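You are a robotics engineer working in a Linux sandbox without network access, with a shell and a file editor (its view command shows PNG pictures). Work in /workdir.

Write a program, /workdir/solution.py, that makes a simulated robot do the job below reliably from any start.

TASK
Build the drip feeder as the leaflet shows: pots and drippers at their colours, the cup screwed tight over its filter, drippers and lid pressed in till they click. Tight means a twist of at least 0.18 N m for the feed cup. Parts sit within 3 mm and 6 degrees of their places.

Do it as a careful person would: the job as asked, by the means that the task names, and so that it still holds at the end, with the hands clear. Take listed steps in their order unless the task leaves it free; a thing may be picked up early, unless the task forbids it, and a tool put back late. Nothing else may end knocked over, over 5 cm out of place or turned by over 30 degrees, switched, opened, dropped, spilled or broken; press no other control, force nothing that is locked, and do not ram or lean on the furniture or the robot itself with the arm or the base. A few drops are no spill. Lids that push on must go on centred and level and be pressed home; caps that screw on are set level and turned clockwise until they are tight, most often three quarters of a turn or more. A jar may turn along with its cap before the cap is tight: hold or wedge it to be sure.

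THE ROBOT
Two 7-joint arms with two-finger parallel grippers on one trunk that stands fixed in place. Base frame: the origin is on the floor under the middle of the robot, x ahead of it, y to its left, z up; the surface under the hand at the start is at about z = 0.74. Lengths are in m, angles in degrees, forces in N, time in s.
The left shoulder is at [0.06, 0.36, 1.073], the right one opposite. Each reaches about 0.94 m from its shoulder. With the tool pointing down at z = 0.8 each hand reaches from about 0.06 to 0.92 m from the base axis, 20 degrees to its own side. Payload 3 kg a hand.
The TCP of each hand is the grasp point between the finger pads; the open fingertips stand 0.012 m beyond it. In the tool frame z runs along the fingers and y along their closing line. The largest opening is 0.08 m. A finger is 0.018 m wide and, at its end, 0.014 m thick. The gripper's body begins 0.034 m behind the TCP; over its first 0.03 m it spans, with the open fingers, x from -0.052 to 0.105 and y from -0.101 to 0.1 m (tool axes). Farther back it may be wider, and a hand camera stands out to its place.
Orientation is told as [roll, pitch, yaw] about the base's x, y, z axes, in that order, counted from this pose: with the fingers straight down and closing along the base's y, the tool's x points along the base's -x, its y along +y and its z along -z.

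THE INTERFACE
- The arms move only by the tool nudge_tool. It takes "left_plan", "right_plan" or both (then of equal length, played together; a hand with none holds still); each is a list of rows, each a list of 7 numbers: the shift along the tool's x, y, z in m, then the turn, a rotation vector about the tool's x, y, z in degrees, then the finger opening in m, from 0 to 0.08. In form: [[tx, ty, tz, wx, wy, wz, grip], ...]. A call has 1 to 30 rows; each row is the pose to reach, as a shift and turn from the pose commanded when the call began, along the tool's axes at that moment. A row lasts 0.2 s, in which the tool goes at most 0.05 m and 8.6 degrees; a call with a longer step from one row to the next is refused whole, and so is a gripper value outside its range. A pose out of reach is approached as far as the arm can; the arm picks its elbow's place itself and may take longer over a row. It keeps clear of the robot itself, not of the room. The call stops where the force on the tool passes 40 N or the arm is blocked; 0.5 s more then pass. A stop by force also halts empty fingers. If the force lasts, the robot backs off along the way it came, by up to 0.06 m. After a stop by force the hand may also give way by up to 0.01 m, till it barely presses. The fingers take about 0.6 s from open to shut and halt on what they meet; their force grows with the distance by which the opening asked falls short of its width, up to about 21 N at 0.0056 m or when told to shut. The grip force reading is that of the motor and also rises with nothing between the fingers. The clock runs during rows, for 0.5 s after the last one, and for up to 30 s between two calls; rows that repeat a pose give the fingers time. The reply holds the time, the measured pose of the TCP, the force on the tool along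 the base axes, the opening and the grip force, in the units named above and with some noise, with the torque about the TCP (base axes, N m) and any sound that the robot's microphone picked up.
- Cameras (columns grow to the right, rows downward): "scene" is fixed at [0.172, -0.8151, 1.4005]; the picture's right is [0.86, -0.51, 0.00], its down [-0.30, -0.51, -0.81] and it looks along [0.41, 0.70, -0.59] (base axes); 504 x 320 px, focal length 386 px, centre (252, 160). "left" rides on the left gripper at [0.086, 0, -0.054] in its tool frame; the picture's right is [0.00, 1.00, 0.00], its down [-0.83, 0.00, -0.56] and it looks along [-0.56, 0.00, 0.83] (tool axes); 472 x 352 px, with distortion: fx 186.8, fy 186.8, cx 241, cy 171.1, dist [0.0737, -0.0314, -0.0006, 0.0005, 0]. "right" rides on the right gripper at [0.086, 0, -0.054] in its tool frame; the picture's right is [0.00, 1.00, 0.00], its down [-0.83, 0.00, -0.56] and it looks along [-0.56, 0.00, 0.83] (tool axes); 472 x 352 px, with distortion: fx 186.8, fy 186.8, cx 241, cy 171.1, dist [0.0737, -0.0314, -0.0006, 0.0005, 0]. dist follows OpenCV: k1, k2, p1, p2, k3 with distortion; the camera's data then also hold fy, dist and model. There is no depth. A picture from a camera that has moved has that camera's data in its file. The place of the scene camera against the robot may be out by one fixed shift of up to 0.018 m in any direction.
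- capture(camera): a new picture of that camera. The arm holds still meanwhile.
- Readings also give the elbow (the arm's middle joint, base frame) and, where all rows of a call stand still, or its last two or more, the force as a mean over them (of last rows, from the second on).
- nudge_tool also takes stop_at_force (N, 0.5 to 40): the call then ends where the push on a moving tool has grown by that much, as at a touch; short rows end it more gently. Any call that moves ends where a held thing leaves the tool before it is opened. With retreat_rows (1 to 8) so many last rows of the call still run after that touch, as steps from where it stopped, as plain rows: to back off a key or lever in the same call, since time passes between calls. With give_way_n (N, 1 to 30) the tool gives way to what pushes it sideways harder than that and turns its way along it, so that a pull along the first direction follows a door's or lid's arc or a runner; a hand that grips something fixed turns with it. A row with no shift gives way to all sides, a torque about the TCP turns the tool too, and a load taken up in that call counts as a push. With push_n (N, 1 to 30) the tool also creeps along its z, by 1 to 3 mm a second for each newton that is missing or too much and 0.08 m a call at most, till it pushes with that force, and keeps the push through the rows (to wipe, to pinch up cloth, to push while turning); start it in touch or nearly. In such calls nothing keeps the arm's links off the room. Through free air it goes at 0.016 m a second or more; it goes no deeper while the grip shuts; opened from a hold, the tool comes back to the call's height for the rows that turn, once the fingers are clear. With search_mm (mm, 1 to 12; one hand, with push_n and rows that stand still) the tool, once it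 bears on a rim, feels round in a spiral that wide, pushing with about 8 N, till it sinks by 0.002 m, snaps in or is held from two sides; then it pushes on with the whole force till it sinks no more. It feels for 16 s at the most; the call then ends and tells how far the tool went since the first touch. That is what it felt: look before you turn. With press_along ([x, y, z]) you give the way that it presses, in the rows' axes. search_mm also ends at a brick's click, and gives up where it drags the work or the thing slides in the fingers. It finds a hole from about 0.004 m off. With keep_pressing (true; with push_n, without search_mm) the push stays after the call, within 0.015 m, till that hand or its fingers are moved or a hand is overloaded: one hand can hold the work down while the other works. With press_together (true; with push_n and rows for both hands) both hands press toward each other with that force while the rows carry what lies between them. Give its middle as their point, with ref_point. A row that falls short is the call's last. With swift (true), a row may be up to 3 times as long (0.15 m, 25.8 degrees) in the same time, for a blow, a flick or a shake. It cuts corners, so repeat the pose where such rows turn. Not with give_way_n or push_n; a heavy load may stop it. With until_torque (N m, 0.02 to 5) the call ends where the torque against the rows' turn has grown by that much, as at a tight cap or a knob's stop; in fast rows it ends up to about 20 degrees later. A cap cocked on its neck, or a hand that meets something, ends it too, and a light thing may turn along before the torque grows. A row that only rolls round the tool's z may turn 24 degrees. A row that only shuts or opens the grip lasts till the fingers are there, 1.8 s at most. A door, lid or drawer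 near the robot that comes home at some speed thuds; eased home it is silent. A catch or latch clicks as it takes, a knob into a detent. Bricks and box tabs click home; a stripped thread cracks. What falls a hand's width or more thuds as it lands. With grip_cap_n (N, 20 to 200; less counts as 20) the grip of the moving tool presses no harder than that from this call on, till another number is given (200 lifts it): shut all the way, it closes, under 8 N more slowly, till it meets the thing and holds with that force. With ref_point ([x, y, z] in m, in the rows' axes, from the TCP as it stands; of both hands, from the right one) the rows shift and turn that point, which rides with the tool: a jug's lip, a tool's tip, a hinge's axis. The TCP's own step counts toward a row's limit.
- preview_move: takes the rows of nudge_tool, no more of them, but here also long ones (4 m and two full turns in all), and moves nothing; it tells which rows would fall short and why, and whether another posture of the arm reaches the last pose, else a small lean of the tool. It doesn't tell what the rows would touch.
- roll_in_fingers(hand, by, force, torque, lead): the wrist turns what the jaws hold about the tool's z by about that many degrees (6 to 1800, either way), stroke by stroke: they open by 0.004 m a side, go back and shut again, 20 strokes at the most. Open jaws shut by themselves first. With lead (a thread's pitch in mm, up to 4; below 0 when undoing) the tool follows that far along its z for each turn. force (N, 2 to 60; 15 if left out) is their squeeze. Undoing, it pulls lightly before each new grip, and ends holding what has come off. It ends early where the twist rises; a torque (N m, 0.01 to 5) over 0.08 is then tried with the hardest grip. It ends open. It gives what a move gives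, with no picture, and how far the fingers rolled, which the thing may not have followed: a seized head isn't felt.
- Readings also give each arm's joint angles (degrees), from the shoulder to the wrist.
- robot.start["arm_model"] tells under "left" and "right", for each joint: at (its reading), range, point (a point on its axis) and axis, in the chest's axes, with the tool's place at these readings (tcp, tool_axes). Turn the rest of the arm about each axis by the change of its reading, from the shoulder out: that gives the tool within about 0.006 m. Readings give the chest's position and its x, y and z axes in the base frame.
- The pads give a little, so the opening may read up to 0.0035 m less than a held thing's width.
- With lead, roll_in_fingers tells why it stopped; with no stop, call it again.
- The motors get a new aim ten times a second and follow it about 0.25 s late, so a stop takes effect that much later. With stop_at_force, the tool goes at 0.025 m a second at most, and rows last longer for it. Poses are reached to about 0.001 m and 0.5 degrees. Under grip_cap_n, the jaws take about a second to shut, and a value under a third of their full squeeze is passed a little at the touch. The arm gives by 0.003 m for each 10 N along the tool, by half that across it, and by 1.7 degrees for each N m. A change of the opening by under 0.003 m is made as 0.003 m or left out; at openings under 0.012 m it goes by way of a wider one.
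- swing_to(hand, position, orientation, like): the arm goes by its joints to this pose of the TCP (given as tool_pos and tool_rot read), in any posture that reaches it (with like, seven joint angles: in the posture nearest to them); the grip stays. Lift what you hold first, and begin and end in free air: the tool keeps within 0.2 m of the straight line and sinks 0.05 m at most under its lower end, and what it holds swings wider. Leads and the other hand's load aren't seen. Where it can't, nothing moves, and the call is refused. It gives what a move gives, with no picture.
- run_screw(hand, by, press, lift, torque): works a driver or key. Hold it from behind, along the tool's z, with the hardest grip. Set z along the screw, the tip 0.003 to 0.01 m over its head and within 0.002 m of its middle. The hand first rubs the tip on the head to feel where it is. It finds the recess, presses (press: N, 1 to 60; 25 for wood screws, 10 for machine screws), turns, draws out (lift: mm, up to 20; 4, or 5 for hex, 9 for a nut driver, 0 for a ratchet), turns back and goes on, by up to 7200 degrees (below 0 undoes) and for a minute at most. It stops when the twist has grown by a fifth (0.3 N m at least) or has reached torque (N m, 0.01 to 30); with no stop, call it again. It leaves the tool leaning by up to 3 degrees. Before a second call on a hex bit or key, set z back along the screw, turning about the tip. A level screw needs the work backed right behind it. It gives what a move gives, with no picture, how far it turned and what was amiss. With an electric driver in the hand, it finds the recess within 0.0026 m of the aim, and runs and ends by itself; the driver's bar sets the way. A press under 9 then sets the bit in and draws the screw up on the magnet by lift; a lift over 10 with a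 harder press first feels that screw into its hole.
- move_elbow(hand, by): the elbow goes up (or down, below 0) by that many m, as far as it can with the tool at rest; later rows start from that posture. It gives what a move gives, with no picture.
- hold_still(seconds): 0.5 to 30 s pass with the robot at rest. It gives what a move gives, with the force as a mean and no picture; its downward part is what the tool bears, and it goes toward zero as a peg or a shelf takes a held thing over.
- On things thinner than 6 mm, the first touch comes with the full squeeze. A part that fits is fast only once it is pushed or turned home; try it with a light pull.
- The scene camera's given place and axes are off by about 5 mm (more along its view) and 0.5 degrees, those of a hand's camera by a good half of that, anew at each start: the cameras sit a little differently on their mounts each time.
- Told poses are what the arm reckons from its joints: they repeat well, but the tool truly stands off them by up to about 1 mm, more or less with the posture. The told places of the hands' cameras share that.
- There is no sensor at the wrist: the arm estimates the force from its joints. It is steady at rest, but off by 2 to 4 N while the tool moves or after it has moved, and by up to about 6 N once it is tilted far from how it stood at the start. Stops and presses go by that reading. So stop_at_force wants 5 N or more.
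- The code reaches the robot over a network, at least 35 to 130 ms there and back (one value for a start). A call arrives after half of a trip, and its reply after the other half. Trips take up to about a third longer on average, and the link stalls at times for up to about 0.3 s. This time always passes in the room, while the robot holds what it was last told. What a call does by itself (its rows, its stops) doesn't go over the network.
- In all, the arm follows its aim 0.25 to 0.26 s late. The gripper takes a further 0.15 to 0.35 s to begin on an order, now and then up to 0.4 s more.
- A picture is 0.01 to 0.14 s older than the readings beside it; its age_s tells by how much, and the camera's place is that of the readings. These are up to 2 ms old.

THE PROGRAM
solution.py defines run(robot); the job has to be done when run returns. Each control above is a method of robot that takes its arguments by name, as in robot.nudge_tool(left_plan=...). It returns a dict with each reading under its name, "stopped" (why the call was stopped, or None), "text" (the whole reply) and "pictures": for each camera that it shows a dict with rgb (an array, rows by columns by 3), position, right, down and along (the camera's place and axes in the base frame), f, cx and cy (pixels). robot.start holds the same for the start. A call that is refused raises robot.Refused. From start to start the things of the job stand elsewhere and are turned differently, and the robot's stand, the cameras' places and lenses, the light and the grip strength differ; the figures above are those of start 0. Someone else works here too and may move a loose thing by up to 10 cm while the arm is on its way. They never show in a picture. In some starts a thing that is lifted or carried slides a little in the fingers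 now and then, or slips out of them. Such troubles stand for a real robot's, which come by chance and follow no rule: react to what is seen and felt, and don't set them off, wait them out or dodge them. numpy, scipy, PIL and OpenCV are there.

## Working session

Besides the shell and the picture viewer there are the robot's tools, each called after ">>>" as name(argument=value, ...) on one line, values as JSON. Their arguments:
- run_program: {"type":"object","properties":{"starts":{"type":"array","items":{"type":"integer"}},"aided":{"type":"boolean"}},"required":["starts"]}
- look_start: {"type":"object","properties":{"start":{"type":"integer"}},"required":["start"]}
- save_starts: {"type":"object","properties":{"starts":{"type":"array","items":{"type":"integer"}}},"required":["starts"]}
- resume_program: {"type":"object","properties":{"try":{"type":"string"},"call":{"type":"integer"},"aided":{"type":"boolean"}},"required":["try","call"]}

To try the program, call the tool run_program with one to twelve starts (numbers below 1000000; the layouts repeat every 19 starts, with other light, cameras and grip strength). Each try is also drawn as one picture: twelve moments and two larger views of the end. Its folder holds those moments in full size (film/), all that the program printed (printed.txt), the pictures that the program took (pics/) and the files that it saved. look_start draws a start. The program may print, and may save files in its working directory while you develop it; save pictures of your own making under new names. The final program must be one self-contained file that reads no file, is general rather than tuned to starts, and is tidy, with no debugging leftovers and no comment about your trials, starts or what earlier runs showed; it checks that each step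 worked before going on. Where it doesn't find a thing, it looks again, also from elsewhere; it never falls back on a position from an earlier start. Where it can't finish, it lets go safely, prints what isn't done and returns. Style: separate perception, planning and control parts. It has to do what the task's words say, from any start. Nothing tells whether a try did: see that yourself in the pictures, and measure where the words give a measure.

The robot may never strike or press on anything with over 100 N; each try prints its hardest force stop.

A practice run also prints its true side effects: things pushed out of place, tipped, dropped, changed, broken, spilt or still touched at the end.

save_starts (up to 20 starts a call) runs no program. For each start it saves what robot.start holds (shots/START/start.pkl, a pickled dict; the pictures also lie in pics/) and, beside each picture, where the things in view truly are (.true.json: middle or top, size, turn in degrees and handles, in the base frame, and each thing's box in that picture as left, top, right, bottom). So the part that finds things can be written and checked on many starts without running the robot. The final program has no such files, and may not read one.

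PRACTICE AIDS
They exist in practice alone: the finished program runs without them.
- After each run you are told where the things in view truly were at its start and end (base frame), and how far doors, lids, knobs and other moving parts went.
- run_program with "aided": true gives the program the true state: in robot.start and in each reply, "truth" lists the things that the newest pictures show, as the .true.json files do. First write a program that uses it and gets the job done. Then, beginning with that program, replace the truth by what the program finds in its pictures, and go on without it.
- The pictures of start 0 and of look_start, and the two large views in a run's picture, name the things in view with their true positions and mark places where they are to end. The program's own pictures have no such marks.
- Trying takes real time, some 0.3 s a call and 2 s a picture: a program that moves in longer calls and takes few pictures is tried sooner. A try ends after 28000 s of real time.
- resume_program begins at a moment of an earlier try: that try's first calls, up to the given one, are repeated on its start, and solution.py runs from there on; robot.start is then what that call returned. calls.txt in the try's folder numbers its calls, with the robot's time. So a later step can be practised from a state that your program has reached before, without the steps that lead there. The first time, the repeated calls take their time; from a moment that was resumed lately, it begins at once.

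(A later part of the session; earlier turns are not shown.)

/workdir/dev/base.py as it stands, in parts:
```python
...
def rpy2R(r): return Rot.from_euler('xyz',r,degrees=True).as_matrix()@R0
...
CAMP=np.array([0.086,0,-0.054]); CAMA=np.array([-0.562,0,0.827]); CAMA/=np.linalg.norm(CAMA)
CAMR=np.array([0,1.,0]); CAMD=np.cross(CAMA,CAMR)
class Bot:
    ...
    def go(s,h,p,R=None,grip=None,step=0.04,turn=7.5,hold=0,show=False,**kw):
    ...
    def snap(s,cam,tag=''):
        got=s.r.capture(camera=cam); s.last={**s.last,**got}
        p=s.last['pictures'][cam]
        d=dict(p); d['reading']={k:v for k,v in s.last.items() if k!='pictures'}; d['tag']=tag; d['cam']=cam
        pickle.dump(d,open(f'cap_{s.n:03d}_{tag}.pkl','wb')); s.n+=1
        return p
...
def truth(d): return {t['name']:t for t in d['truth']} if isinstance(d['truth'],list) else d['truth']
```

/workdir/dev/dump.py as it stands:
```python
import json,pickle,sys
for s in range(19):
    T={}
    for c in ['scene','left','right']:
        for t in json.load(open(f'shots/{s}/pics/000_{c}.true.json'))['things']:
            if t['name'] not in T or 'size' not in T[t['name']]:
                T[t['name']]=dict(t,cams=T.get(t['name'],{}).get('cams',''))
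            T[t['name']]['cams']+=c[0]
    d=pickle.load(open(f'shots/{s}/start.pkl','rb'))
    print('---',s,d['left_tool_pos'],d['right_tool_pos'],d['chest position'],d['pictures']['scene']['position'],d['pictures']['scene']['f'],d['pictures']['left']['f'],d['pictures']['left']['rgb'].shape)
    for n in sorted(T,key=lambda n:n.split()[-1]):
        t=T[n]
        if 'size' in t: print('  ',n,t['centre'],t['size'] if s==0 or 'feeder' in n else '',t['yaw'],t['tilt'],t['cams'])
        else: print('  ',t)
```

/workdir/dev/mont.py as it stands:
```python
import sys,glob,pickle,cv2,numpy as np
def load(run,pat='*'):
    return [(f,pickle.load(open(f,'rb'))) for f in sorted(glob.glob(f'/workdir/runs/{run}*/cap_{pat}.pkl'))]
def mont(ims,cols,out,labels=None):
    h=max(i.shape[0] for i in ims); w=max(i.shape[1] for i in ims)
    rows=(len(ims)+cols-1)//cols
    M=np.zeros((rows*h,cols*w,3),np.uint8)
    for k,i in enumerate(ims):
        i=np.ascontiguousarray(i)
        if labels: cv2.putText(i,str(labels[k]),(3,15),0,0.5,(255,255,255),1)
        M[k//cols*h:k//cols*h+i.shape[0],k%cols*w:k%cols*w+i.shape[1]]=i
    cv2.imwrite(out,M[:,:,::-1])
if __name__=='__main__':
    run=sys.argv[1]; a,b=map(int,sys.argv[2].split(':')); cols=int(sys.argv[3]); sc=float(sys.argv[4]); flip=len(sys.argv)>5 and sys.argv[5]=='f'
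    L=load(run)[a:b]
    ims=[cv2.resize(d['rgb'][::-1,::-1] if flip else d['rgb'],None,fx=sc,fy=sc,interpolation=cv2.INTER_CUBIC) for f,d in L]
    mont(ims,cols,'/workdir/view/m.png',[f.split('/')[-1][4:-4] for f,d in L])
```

View /workdir/view/a.png

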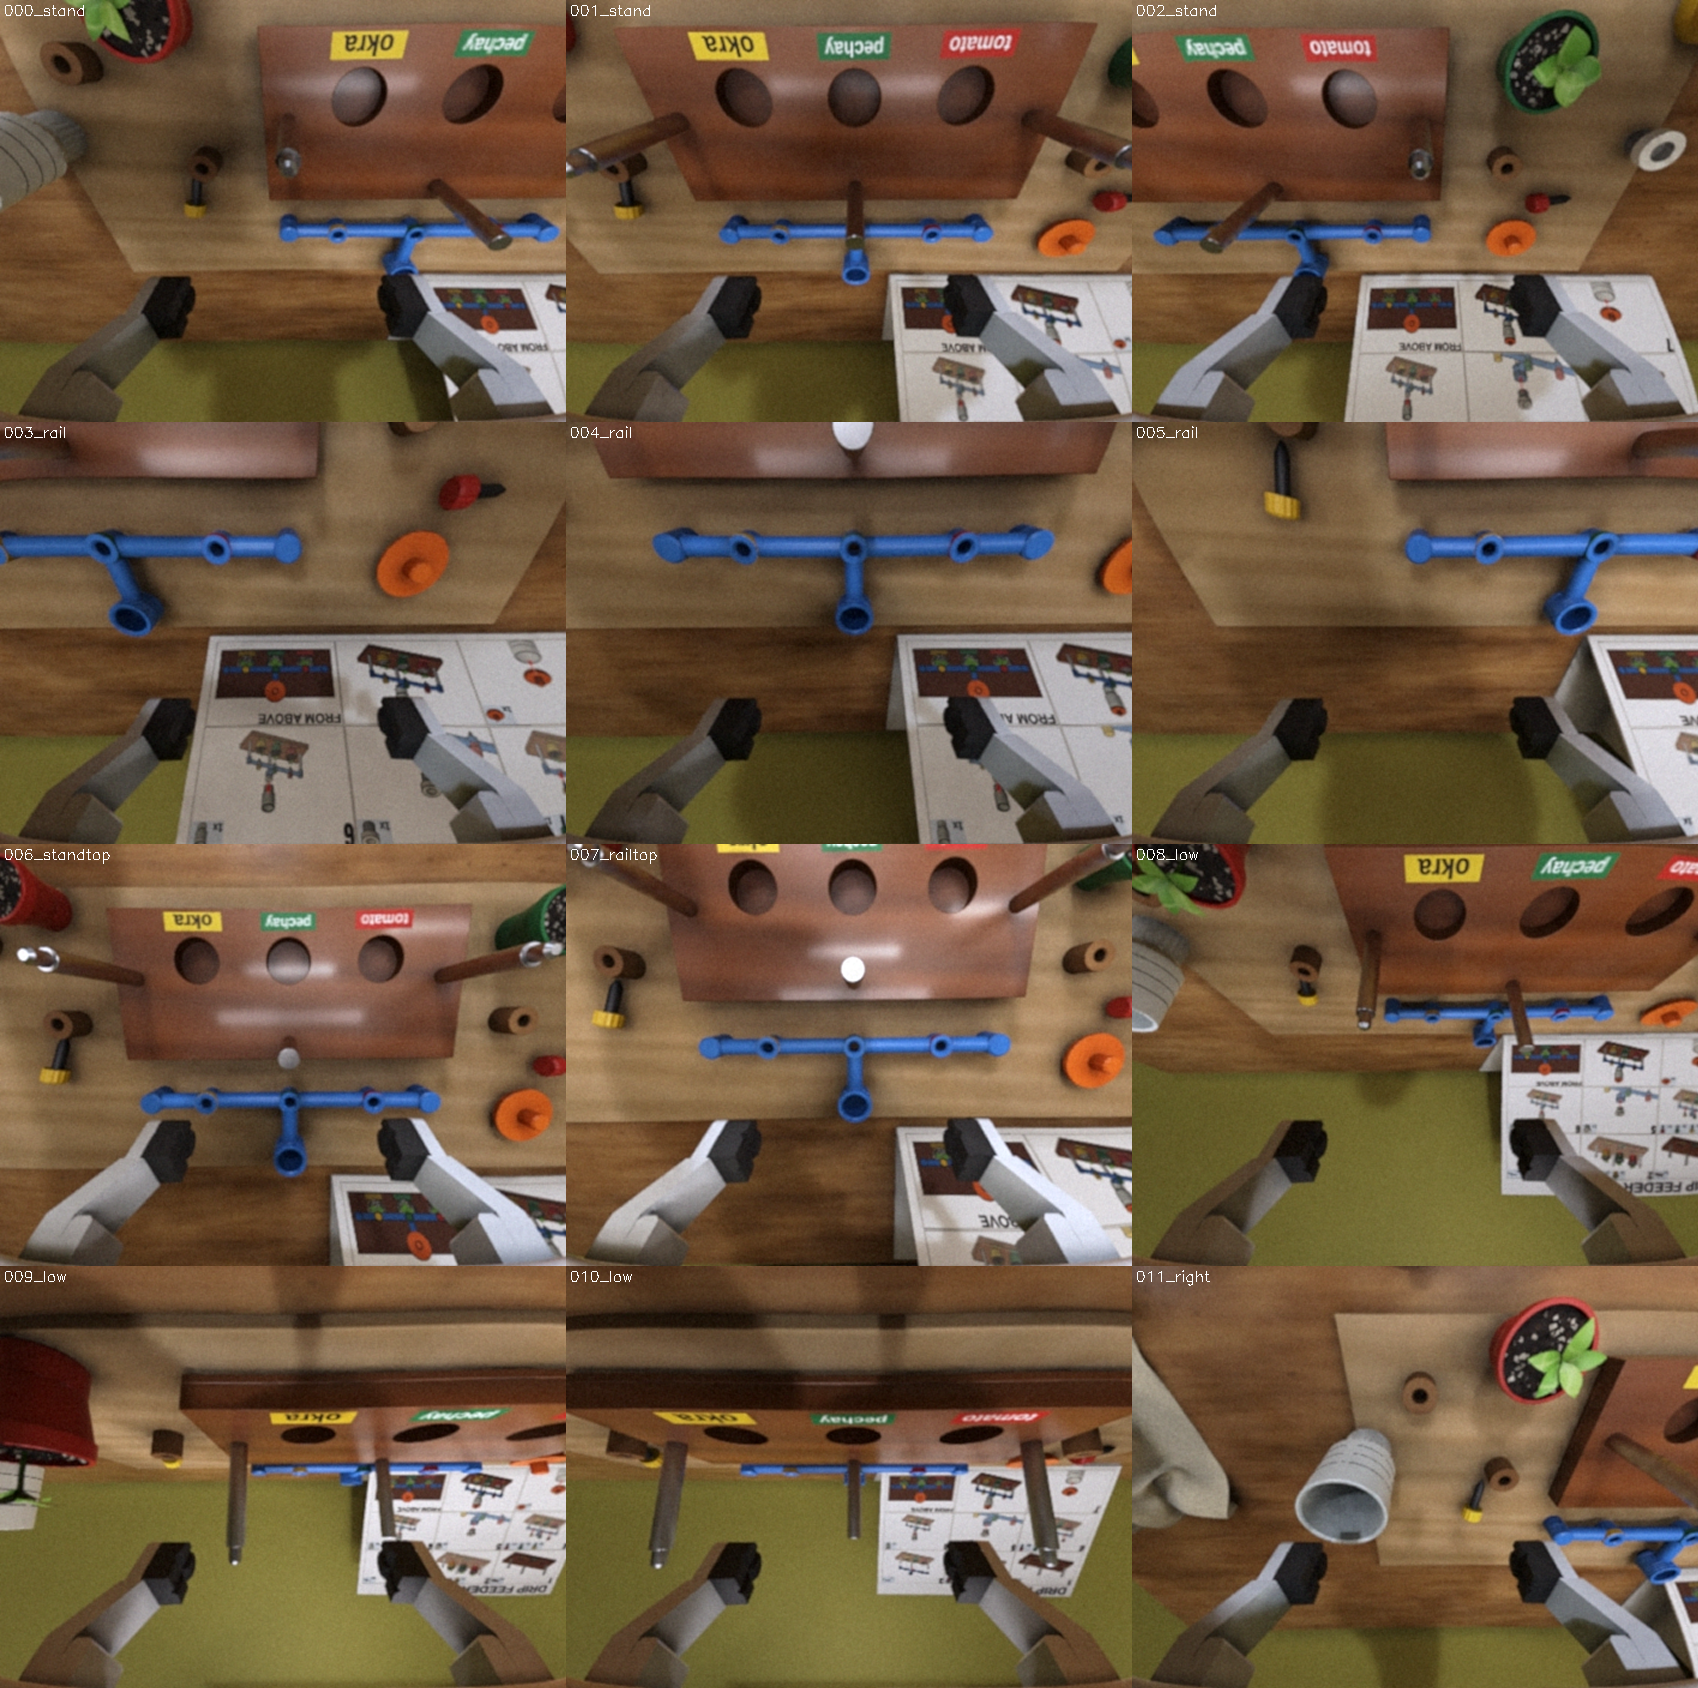

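View /workdir/view/b.png

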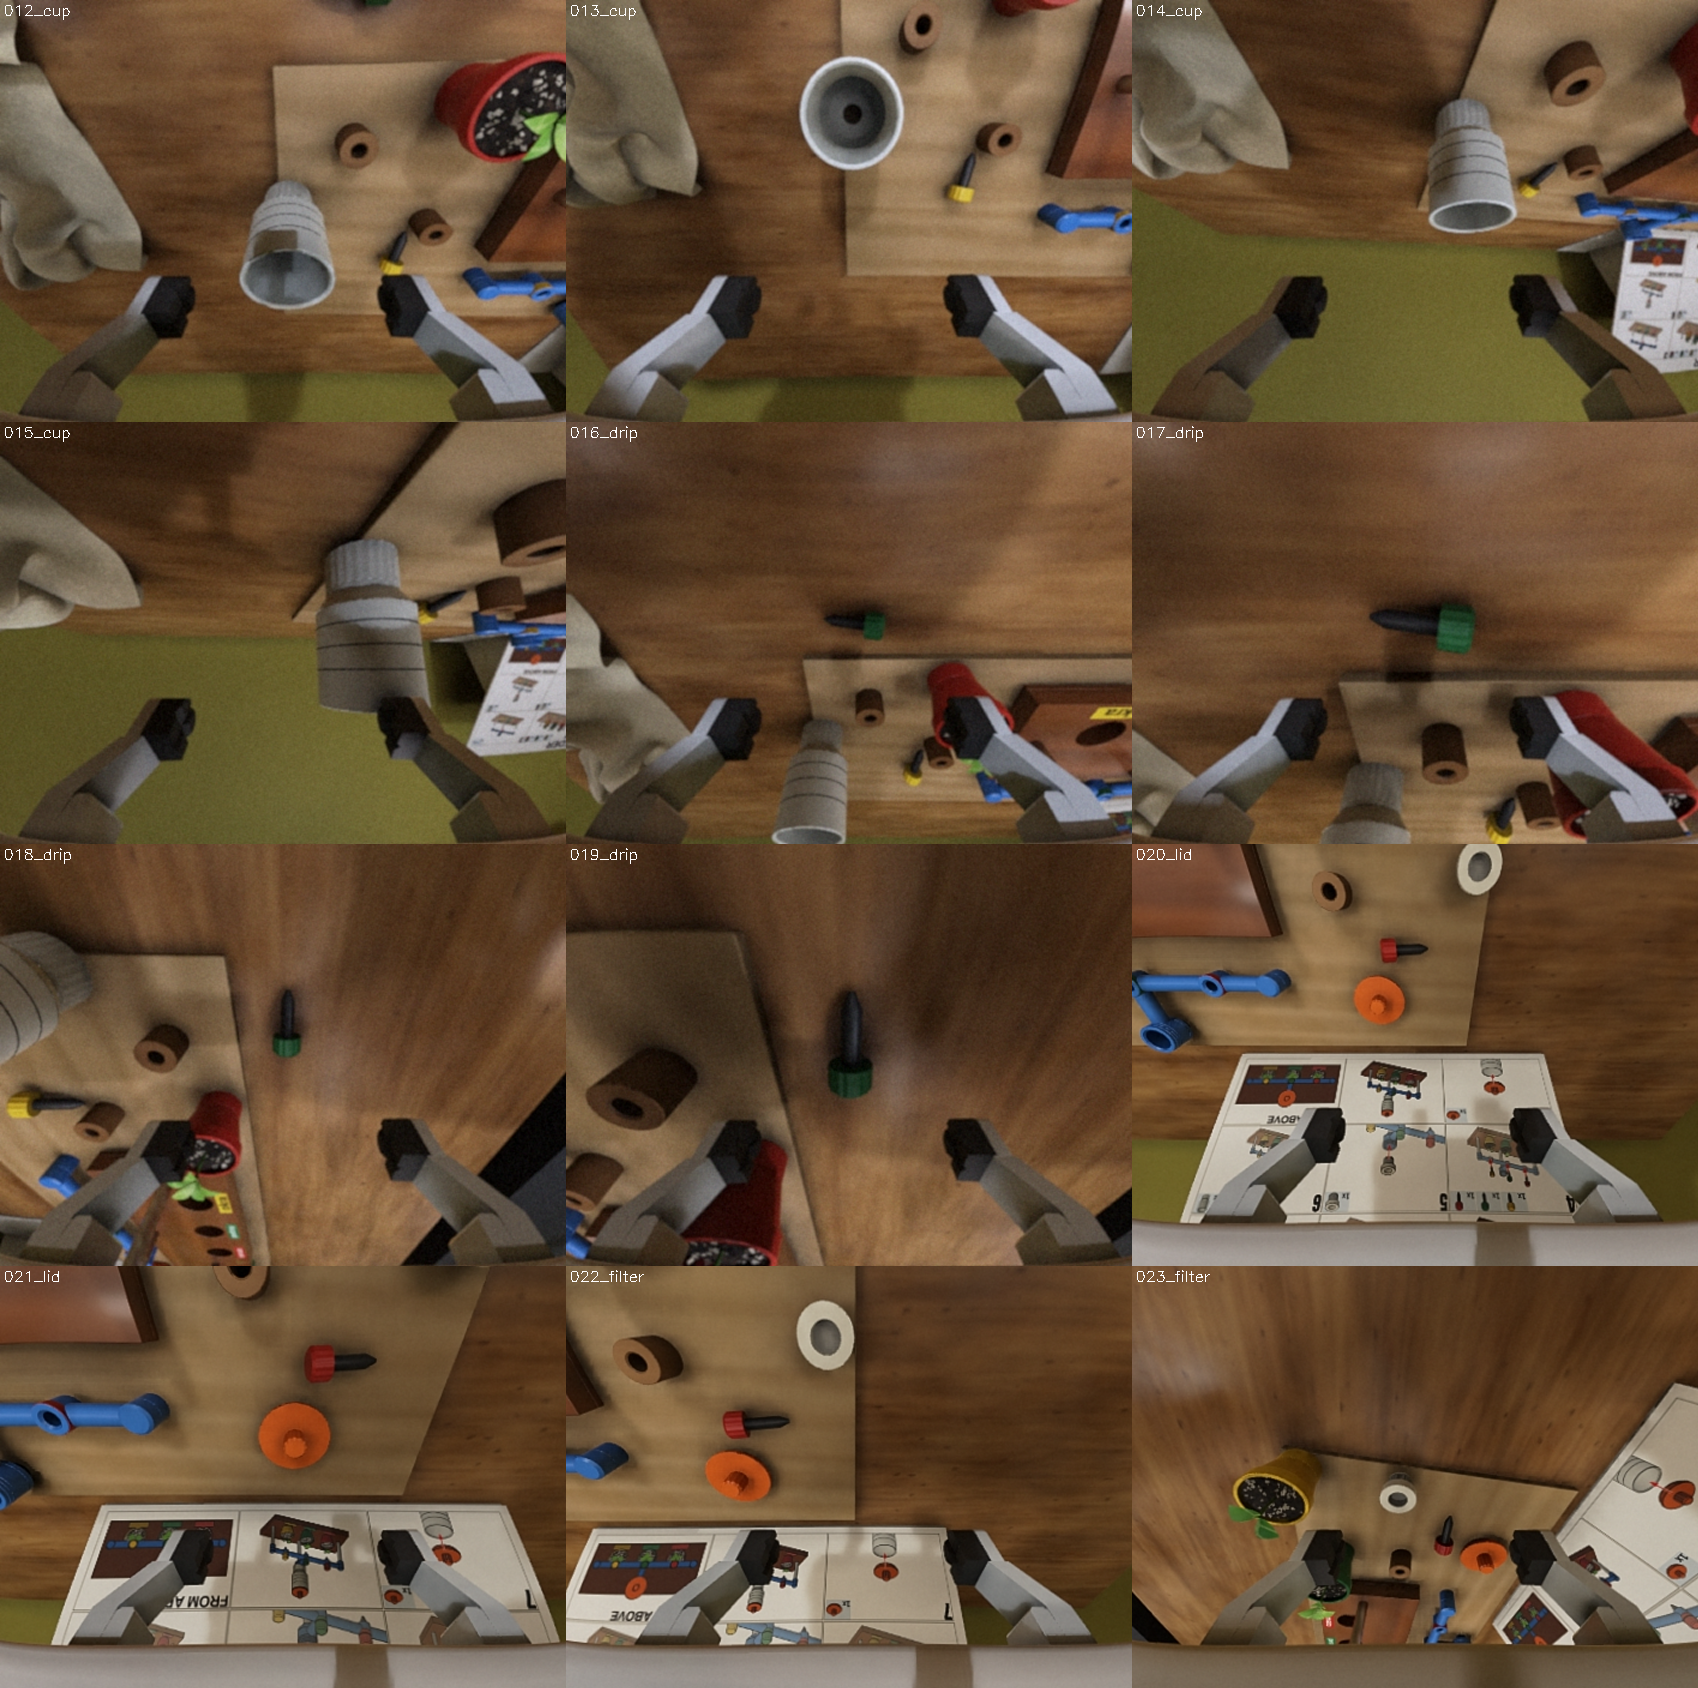

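View /workdir/view/m.png

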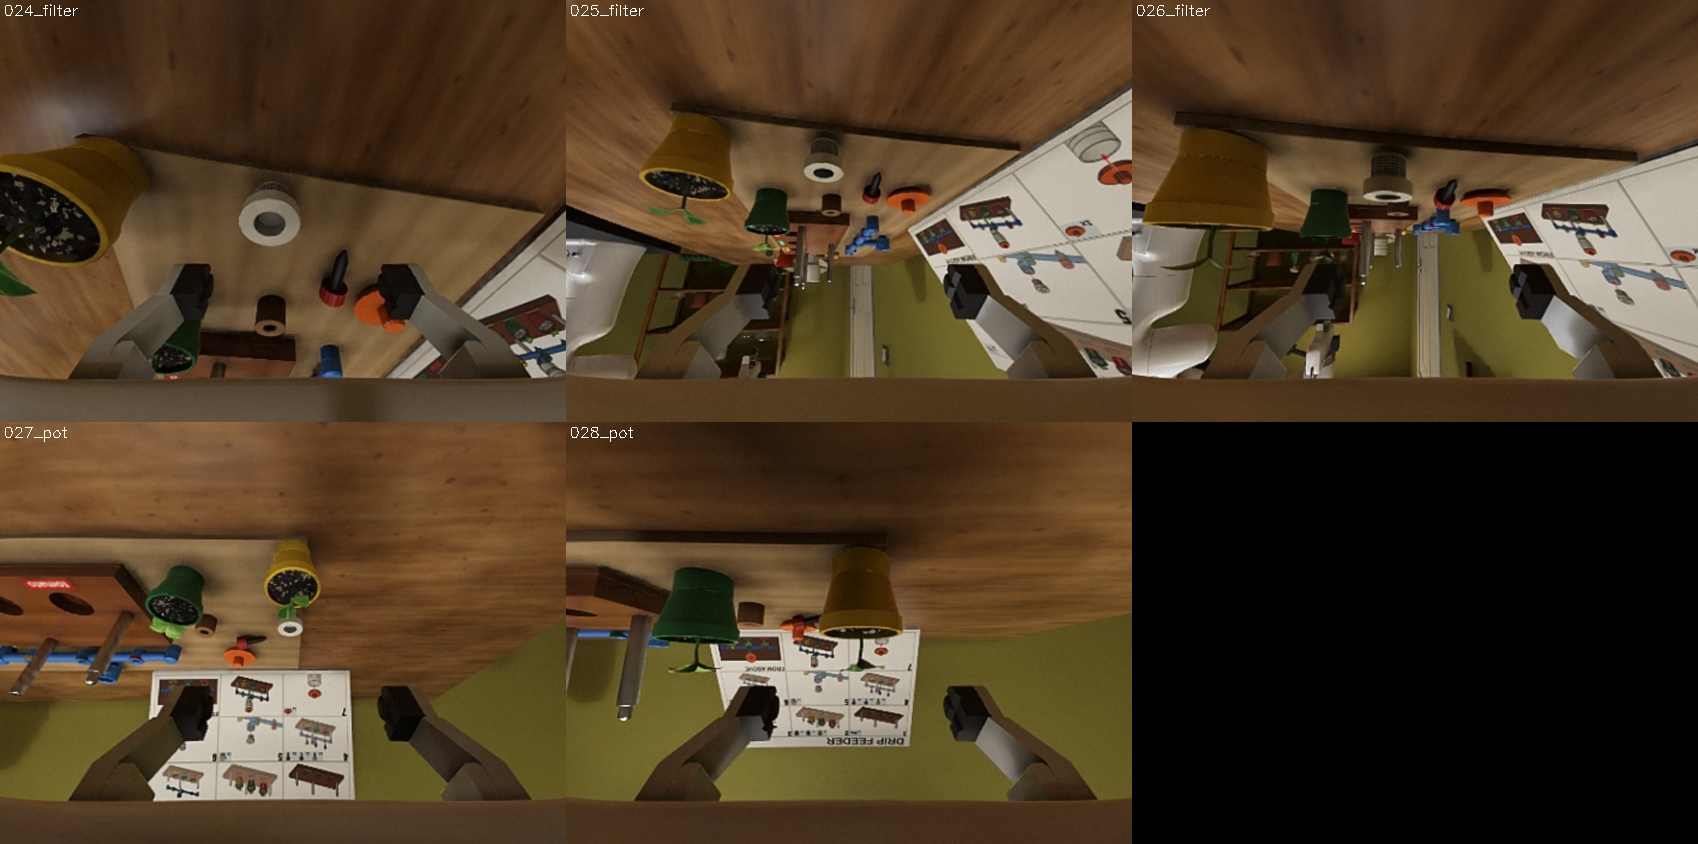

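```bash
cd /workdir
python3 - <<'E'
import pickle,sys; sys.path.insert(0,'dev')
from base import *
np.set_printoptions(precision=4,suppress=True,linewidth=200)
for s in range(0,19,2):
    d=pickle.load(open(f'shots/{s}/start.pkl','rb'))
    o=[]
    for h in('left','right'):
        R=rpy2R(d[h+'_tool_rot']);p=np.array(d[h+'_tool_pos']);c=d['pictures'][h]
        C=R.T@np.array([c['right'],c['down'],c['along']]).T
        o+=[R.T@(c['position']-p),Rot.from_matrix(np.array([CAMR,CAMD,CAMA])@C).as_rotvec(degrees=True).round(2)]
    print(s,*o)
E
cat > dev/e3.py <<'E'
def run(robot):
    b=Bot(robot)
    def cam(h,c,rpy,tag):
        R=rpy2R(rpy); b.go(h,np.array(c)-R@CAMP,R); b.snap(h,tag); b.snap('scene',tag) if tag=='s' else 0
    b.go('left',[0.45,0.35,1.1])
    P=[0.45,-0.12,1.0]
    for yaw in (0,-45,-90,90,45):
        b.go('right',P,rpy2R([0,0,yaw]))
        cam('left',[0.45,0.17,1.03],[0,-56,-90],'hand')
    b.go('right',P,rpy2R([0,0,0]),grip=0.02,hold=4)
    b.snap('left','hand')
    b.go('right',P,rpy2R([0,0,90]),hold=4)
    b.snap('left','hand')
    b.go('right',P,rpy2R([0,0,0]),grip=0.08)
    b.go('right',[0.45,-0.08,1.03],rpy2R([60,0,0]),grip=0.08)
    b.snap('left','hand')
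    b.go('right',[0.45,-0.08,1.03],rpy2R([90,0,0]),grip=0.08)
    b.snap('left','hand')
    b.go('right',[0.45,-0.3,1.0],rpy2R([0,0,0]),grip=0.08)
    for g in (0.08,0.05,0.02,0.0):
        b.go('right',[0.45,-0.3,1.0],grip=g,hold=5); b.snap('right','fing'); print(b.last['right_grip_width'],b.last['right_finger_force'])
    print(robot.preview_move(right_plan=[[-0.5,0,0,0,0,0,0.08]]))
    print(robot.preview_move(right_plan=[[-0.1,0,0,0,0,0,0.08],[-0.1,0,0,0,0,170,0.08]]))
    print(robot.preview_move(right_plan=[[-0.1,0,0,0,0,0,0.08],[-0.1,0,0,0,0,-170,0.08]]))
    print(robot.preview_move(right_plan=[[0,0.6,0,0,0,0,0.08]]))
E
cat dev/base.py dev/e3.py > solution.py
```

```text
0 [ 0.0883 -0.0001 -0.0547] [ 0.03  0.08 -0.06] [ 0.0852 -0.0001 -0.0546] [ 0.    0.07 -0.07]
2 [ 0.0849  0.0014 -0.0543] [0.  0.  0.1] [ 0.0871 -0.0004 -0.0544] [0.07 0.04 0.05]
4 [ 0.0856 -0.0016 -0.0543] [-0.08  0.02  0.  ] [ 0.0865  0.0008 -0.0546] [-0.    0.04 -0.07]
6 [ 0.086  -0.0014 -0.0542] [-0.01 -0.03 -0.09] [ 0.0861  0.0006 -0.0547] [ 0.03 -0.   -0.13]
8 [ 0.0866 -0.0016 -0.0543] [ 0.01 -0.02  0.15] [ 0.0858  0.0006 -0.0546] [-0.01 -0.02  0.19]
10 [ 0.0871 -0.0018 -0.0542] [-0.06 -0.1   0.01] [ 0.0855  0.001  -0.0546] [-0.02 -0.05  0.06]
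12 [ 0.0873 -0.0014 -0.0544] [ 0.05 -0.05 -0.03] [ 0.0855  0.0008 -0.0546] [ 0.02 -0.05 -0.03]
14 [ 0.0845  0.0001 -0.0546] [-0.   -0.09 -0.03] [ 0.0872 -0.0003 -0.0547] [-0.   -0.11 -0.08]
16 [ 0.0869  0.0014 -0.0542] [-0.12 -0.01  0.  ] [ 0.0861 -0.001  -0.0543] [-0.02 -0.07 -0.01]
18 [ 0.0872 -0.0009 -0.0543] [-0.05 -0.04 -0.05] [ 0.0856  0.0007 -0.0545] [-0.   -0.06 -0.02]
```

>>> run_program(starts=[1])

```text
start 1: the program ran to its end; ended at 51 s after 38 calls; force stops 0; side effects: none; picture: runs/006_start1/film.png
truly, at the start (base frame, m): red seedling pot middle [0.531, -0.328, 0.787], turned -34.0 degrees; green seedling pot middle [0.56, 0.12, 0.787], turned -90.0 degrees; yellow seedling pot middle [0.528, 0.244, 0.787], turned 144.0 degrees; blue feed rail middle [0.753, -0.1, 0.766], turned -90.0 degrees; feed filter middle [0.624, 0.242, 0.764], turned -36.0 degrees; red dripper middle [0.686, 0.181, 0.757], turned 3.0 degrees; green dripper middle [0.471, -0.414, 0.748], turned 176.0 degrees; yellow dripper middle [0.677, -0.339, 0.757], turned 80.0 degrees; feed cup middle [0.617, -0.451, 0.794], turned -61.0 degrees; orange cup lid middle [0.741, 0.149, 0.763], turned -91.0 degrees; feeder stand middle [0.607, -0.1, 0.807], turned -90.0 degrees; feeder board middle [0.66, -0.1, 0.756], turned -90.0 degrees; muslin middle [0.597, -0.693, 0.757], its own corners [[0.703, -0.629, 0.741], [0.662, -0.735, 0.741], [0.624, -0.835, 0.761], [0.45, -0.622, 0.741]], 38% lying open
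truly, at the end (base frame, m): red seedling pot middle [0.531, -0.328, 0.787], turned -34.0 degrees; green seedling pot middle [0.56, 0.12, 0.787], turned -90.0 degrees; blue feed rail middle [0.753, -0.1, 0.766], turned -90.0 degrees; feed filter middle [0.624, 0.242, 0.764], turned -36.0 degrees; red dripper middle [0.686, 0.181, 0.757], turned 3.0 degrees; green dripper middle [0.471, -0.414, 0.748], turned 176.0 degrees; yellow dripper middle [0.677, -0.339, 0.757], turned 80.0 degrees; feed cup middle [0.617, -0.451, 0.794], turned -61.0 degrees; orange cup lid middle [0.741, 0.149, 0.763], turned -91.0 degrees; feeder stand middle [0.607, -0.1, 0.807], turned -90.0 degrees; feeder board middle [0.66, -0.1, 0.756], turned -90.0 degrees
go right [ 0.45 -0.12  1.  ] err [ 0.001  -0.0024 -0.0004] None
go right [ 0.45 -0.12  1.  ] err [ 0.0007 -0.0036  0.0004] None
0.0801 0.1
0.0499 0.1
0.02 0.1
0.0 24.5
{'stopped': None, 'text': 'right hand would fall short: row 1 (row 1: joint 1 at its end (1 is at the shoulder); short by 0.099 m and 0.0 degrees; no clear posture reaches the last pose from here)', 'right hand would fall short': 'row 1 (row 1: joint 1 at its end (1 is at the shoulder); short by 0.099 m and 0.0 degrees; no clear posture reaches the last pose from here)', 'pictures': {}}
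{'stopped': None, 'text': 'right hand would fall short: row 2 (row 2: joint 2, 7 at its end (1 is at the shoulder); short by 0.001 m and 7.0 degrees; another posture of the arm reaches the last pose)', 'right hand would fall short': 'row 2 (row 2: joint 2, 7 at its end (1 is at the shoulder); short by 0.001 m and 7.0 degrees; another posture of the arm reaches the last pose)', 'pictures': {}}
{'stopped': None, 'text': 'every row is in reach', 'every row is in reach': '', 'pictures': {}}
{'stopped': None, 'text': 'right hand would fall short: row 1 (row 1: the arm would meet the other arm; short by 0.245 m and 0.0 degrees; no clear posture reaches the last pose from here)', 'right hand would fall short': 'row 1 (row 1: the arm would meet the other arm; short by 0.245 m and 0.0 degrees; no clear posture reaches the last pose from here)', 'pictures': {}}
```

```bash
cd /workdir; python3 dev/mont.py 006 0:12 3 1.2 f
```

```text
(no output)
```

View /workdir/view/m.png

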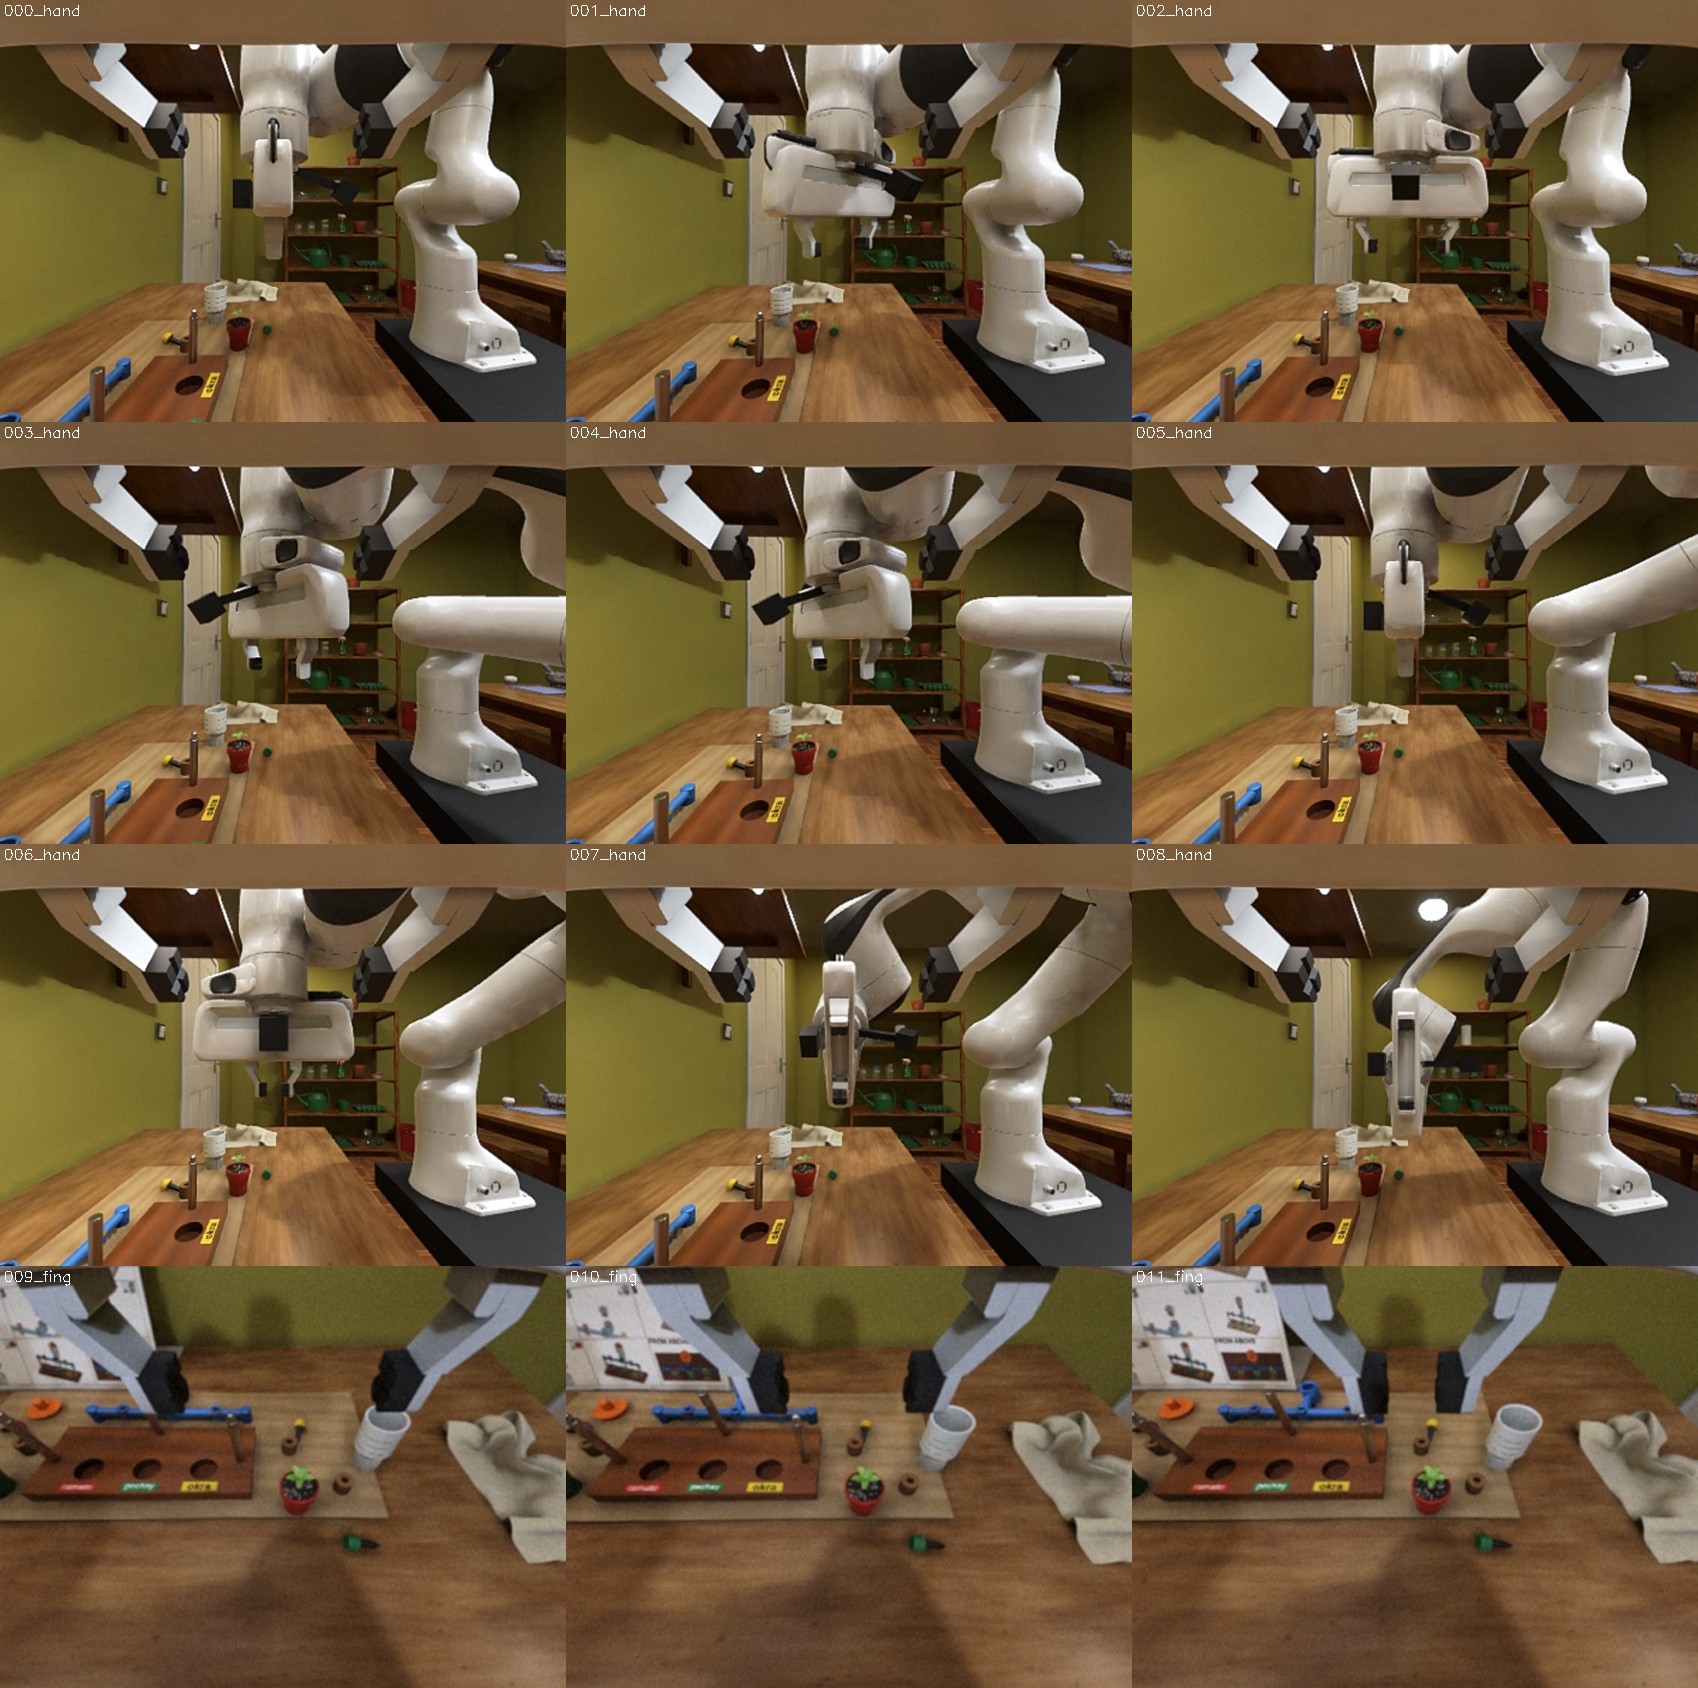

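```bash
cd /workdir; cat > dev/ba.py <<'E'
# dev-only hand-eye calibration from feature matches
import sys; sys.path.insert(0,'/workdir/dev')
from base import *; from mont import load,mont
from scipy.optimize import least_squares
np.set_printoptions(precision=4,suppress=True,linewidth=200)
def K(d): return np.array([[d['f'],0,d['cx']],[0,d['f'],d['cy']],[0,0,1]])
def campose(d,x):
    C=np.array([d['right'],d['down'],d['along']]).T; u,_,v=np.linalg.svd(C); C=u@v
    return np.array(d['position'])+C@x[:3], C@Rot.from_rotvec(x[3:6]).as_matrix()
def proj(d,x,P):
    p,C=campose(d,x); q=(np.asarray(P)-p)@C; z=np.maximum(q[...,2],1e-4); a=q[...,0]/z; b=q[...,1]/z; r=np.minimum(a*a+b*b,3.2); k1,k2,p1,p2,_=d['dist']
    s=1+k1*r+k2*r*r
    return np.stack([d['f']*(a*s+2*p1*a*b+p2*(r+2*a*a))+d['cx']-OFF,d['f']*(b*s+p1*(r+2*b*b)+2*p2*a*b)+d['cy']-OFF],-1)
OFF=0.0
def rays(d,x,uv):
    p,C=campose(d,x); n=cv2.undistortPointsIter((np.asarray(uv,float)+OFF).reshape(-1,1,2),K(d),np.array(d['dist']),None,None,(3,30,1e-6)).reshape(-1,2)
    r=np.c_[n,np.ones(len(n))]@C.T; return p,r/np.linalg.norm(r,axis=1,keepdims=True)
def ortho(d,x,o,ex,ey,w,h,res):
    i,j=np.meshgrid(np.arange(w),np.arange(h)); P=np.array(o)+(i[...,None]*np.array(ex)+j[...,None]*np.array(ey))*res
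    uv=proj(d,x,P).astype(np.float32); p,C=campose(d,x); uv[((P-p)@C[:,2])<0.02]=-10
    return cv2.remap(d['rgb'],uv[...,0],uv[...,1],cv2.INTER_CUBIC),uv
def matches(L,x):
    sift=cv2.SIFT_create(contrastThreshold=0.012); F=[]
    for d in L:
        im,uv=ortho(d,x,[0.3,-0.75,0.752],[1,0,0],[0,1,0],750,1300,0.001)
        m=((uv[...,0]>3)&(uv[...,0]<468)&(uv[...,1]>3)&(uv[...,1]<222)).astype(np.uint8)
        k,ds=sift.detectAndCompute(cv2.cvtColor(im,cv2.COLOR_RGB2GRAY),m)
        pt=np.array([q.pt for q in k]).reshape(-1,2); sz=np.array([q.size for q in k])
        px=proj(d,x,np.c_[0.3+pt[:,0]*.001,-0.75+pt[:,1]*.001,np.full(len(pt),0.752)])
        F.append((pt,ds,px,sz))
    M=[]
    for i in range(len(L)):
        for j in range(i):
            if F[i][1] is None or F[j][1] is None or len(F[j][1])<3: continue
            for a,b in cv2.BFMatcher().knnMatch(F[i][1],F[j][1],k=2):
                if a.distance<0.7*b.distance and np.linalg.norm(F[i][0][a.queryIdx]-F[j][0][a.trainIdx])<30 and F[i][3][a.queryIdx]<9:
                    M.append((i,j,*F[i][2][a.queryIdx],*F[j][2][a.trainIdx]))
    return np.array(M)
def tri(L,x,M):
    A=np.zeros((len(M),3));B=A.copy();a=A.copy();b=A.copy()
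    for i,d in enumerate(L):
        s=M[:,0]==i
        if s.any(): A[s],a[s]=rays(d,x,M[s,2:4])
        s=M[:,1]==i
        if s.any(): B[s],b[s]=rays(d,x,M[s,4:6])
    n=np.cross(a,b); nn=np.linalg.norm(n,axis=1)
    t=np.einsum('ij,ij->i',np.cross(B-A,b),n)/nn**2
    return np.einsum('ij,ij->i',B-A,n)/nn, A+t[:,None]*a, nn
def calib(L):
    x=np.zeros(6); M=matches(L,x)
    def res(x):
        e,P,nn=tri(L,x,M); lv=np.array([0.74,0.749]); dz=P[:,2][:,None]-lv; dz=dz[np.arange(len(dz)),np.abs(dz).argmin(1)]
        return np.r_[e/0.0004,WZ*dz*nn/0.0004,x[:3]/0.004,x[3:]/0.006]
    for WZ in (0,0,1):
        x=least_squares(res,x,loss='cauchy',x_scale=1e-3).x; e,P,nn=tri(L,x,M)
        print(len(M),x[:3]*1e3,np.degrees(x[3:]),'med',np.median(np.abs(e))*1e3)
        g=(np.abs(e)<0.0006)&(nn>0.4); h,b=np.histogram(P[g,2],np.arange(0.734,0.775,0.001)); print(h)
    return x
if __name__=='__main__':
    A=[d for f,d in load(sys.argv[1])]; out={}
    for h in('right','left'):
        out[h]=calib([d for d in A if d['cam']==h and d['along'][2]<-0.4])
    pickle.dump(out,open(f'/workdir/dev/cal{sys.argv[1]}.pkl','wb'))
E
time python3 dev/ba.py 005
```

```text
411 [1.9407 1.2298 4.9933] [0.0346 0.0693 0.4566] med 0.32328633456815514
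[ 0  0  0  0  0  3  0  0  0  0  0  0  0  1  2  1  0  3  0  0  0  1  0  0  0  0  0  0  1  0  0  2  0  0  0  1  0  0  4 16 96]
411 [1.9406 1.2299 4.9933] [0.0346 0.0693 0.4566] med 0.3232840946079606
[ 0  0  0  0  0  3  0  0  0  0  0  0  0  1  2  1  0  3  0  0  0  1  0  0  0  0  0  0  1  0  0  2  0  0  0  1  0  0  4 16 96]
411 [2.0377 1.014  5.2119] [0.0333 0.057  0.423 ] med 0.35036372431660423
[ 0  0  0  0  0  3  0  0  0  0  0  0  0  1  2  1  0  3  0  0  0  1  0  0  0  0  0  0  1  0  0  2  0  0  1  1  0  1  5 26 99]
113 [-2.9111  0.6741 -3.2503] [-0.3051  0.1873  0.0767] med 0.3512887973023212
[0 0 1 7 9 4 0 1 0 0 0 0 1 1 0 0 0 1 1 1 0 0 0 0 0 0 0 0 0 0 0 0 0 0 0 0 0 0 0 0 0]
113 [-2.9111  0.6742 -3.2504] [-0.3051  0.1873  0.0767] med 0.3512886075404739
[0 0 1 7 9 4 0 1 0 0 0 0 1 1 0 0 0 1 1 1 0 0 0 0 0 0 0 0 0 0 0 0 0 0 0 0 0 0 0 0 0]
113 [-3.2957  1.9763 -4.7636] [-0.231   0.257   0.0542] med 0.35965515559576466
[ 0  0  0  0  0 12  9  0  0  1  0  0  0  0  1  0  0  0  0  1  1  0  0  0  0  0  0  0  0  0  0  0  0  0  0  0  0  0  0  0  0]
real	0m5.401s
user	0m6.216s
sys	0m0.417s
```

```bash
cd /workdir; cat > dev/meas.py <<'E'
from ba import *
A=[d for f,d in load('005')]; X=pickle.load(open('/workdir/dev/cal005.pkl','rb'))
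def grid(im,res,o,sx,sy,step=0.01):
    im=np.ascontiguousarray((255*(im/255.)**0.7).astype(np.uint8)); h,w=im.shape[:2]; g=im.copy()
    for ax,(n,o0,s) in enumerate(((w,o[0],sx),(h,o[1],sy))):
        lo,hi=sorted((o0,o0+s*n*res))
        for k in range(int(np.ceil(lo/step)),int(hi/step)+1):
            p=int(round((k*step-o0)/s/res))
            cv2.line(g,(p,0) if ax==0 else (0,p),(p,h) if ax==0 else (w,p),(0,255,255),1)
            if k%2==0: cv2.putText(im,str(round(k*step*1000)),(p+1,h-3) if ax==0 else (1,p-1),0,0.35,(255,255,255),1); cv2.putText(g,str(round(k*step*1000)),(p+1,h-3) if ax==0 else (1,p-1),0,0.35,(255,255,255),1)
    return cv2.addWeighted(im,0.72,g,0.28,0)
def top(k,c,z,w,h,res,A=A,X=X):
    d=A[k]; im,_=ortho(d,X[d['cam']],[c[0]+h/2,c[1]+w/2,z],[0,-1,0],[-1,0,0],int(w/res),int(h/res),res)
    return grid(im,res,(w/2,h/2),-1,-1)
def side(k,c,w,z0,z1,res,A=A,X=X,dirn=None):
    d=A[k]; p,_=campose(d,X[d['cam']]); v=np.r_[c[:2],0]-np.r_[p[:2],0] if dirn is None else np.array(dirn,float); v/=np.linalg.norm(v); e=np.cross(v,[0,0,1])
    print(k,'cam dist',np.linalg.norm(np.array(c[:2])-p[:2]).round(3),'z',p[2].round(3))
    im,_=ortho(d,X[d['cam']],np.r_[c[:2],z1]-e*w/2,e,[0,0,-1],int(w/res),int((z1-z0)/res),res)
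    return grid(im,res,(-w/2,z1),1,-1)
if __name__=='__main__':
    a=top(6,(0.61,-0.1),0.774,0.36,0.17,0.00025); b=top(7,(0.755,-0.1),0.768,0.36,0.12,0.00025); c=side(10,(0.6,-0.1),0.36,0.74,0.88,0.00025)
    cv2.imwrite('/workdir/view/m.png',np.vstack([a,b,c])[:,:,::-1])
E
cd dev; python3 meas.py
```

```text
10 cam dist 0.179 z 0.83
```

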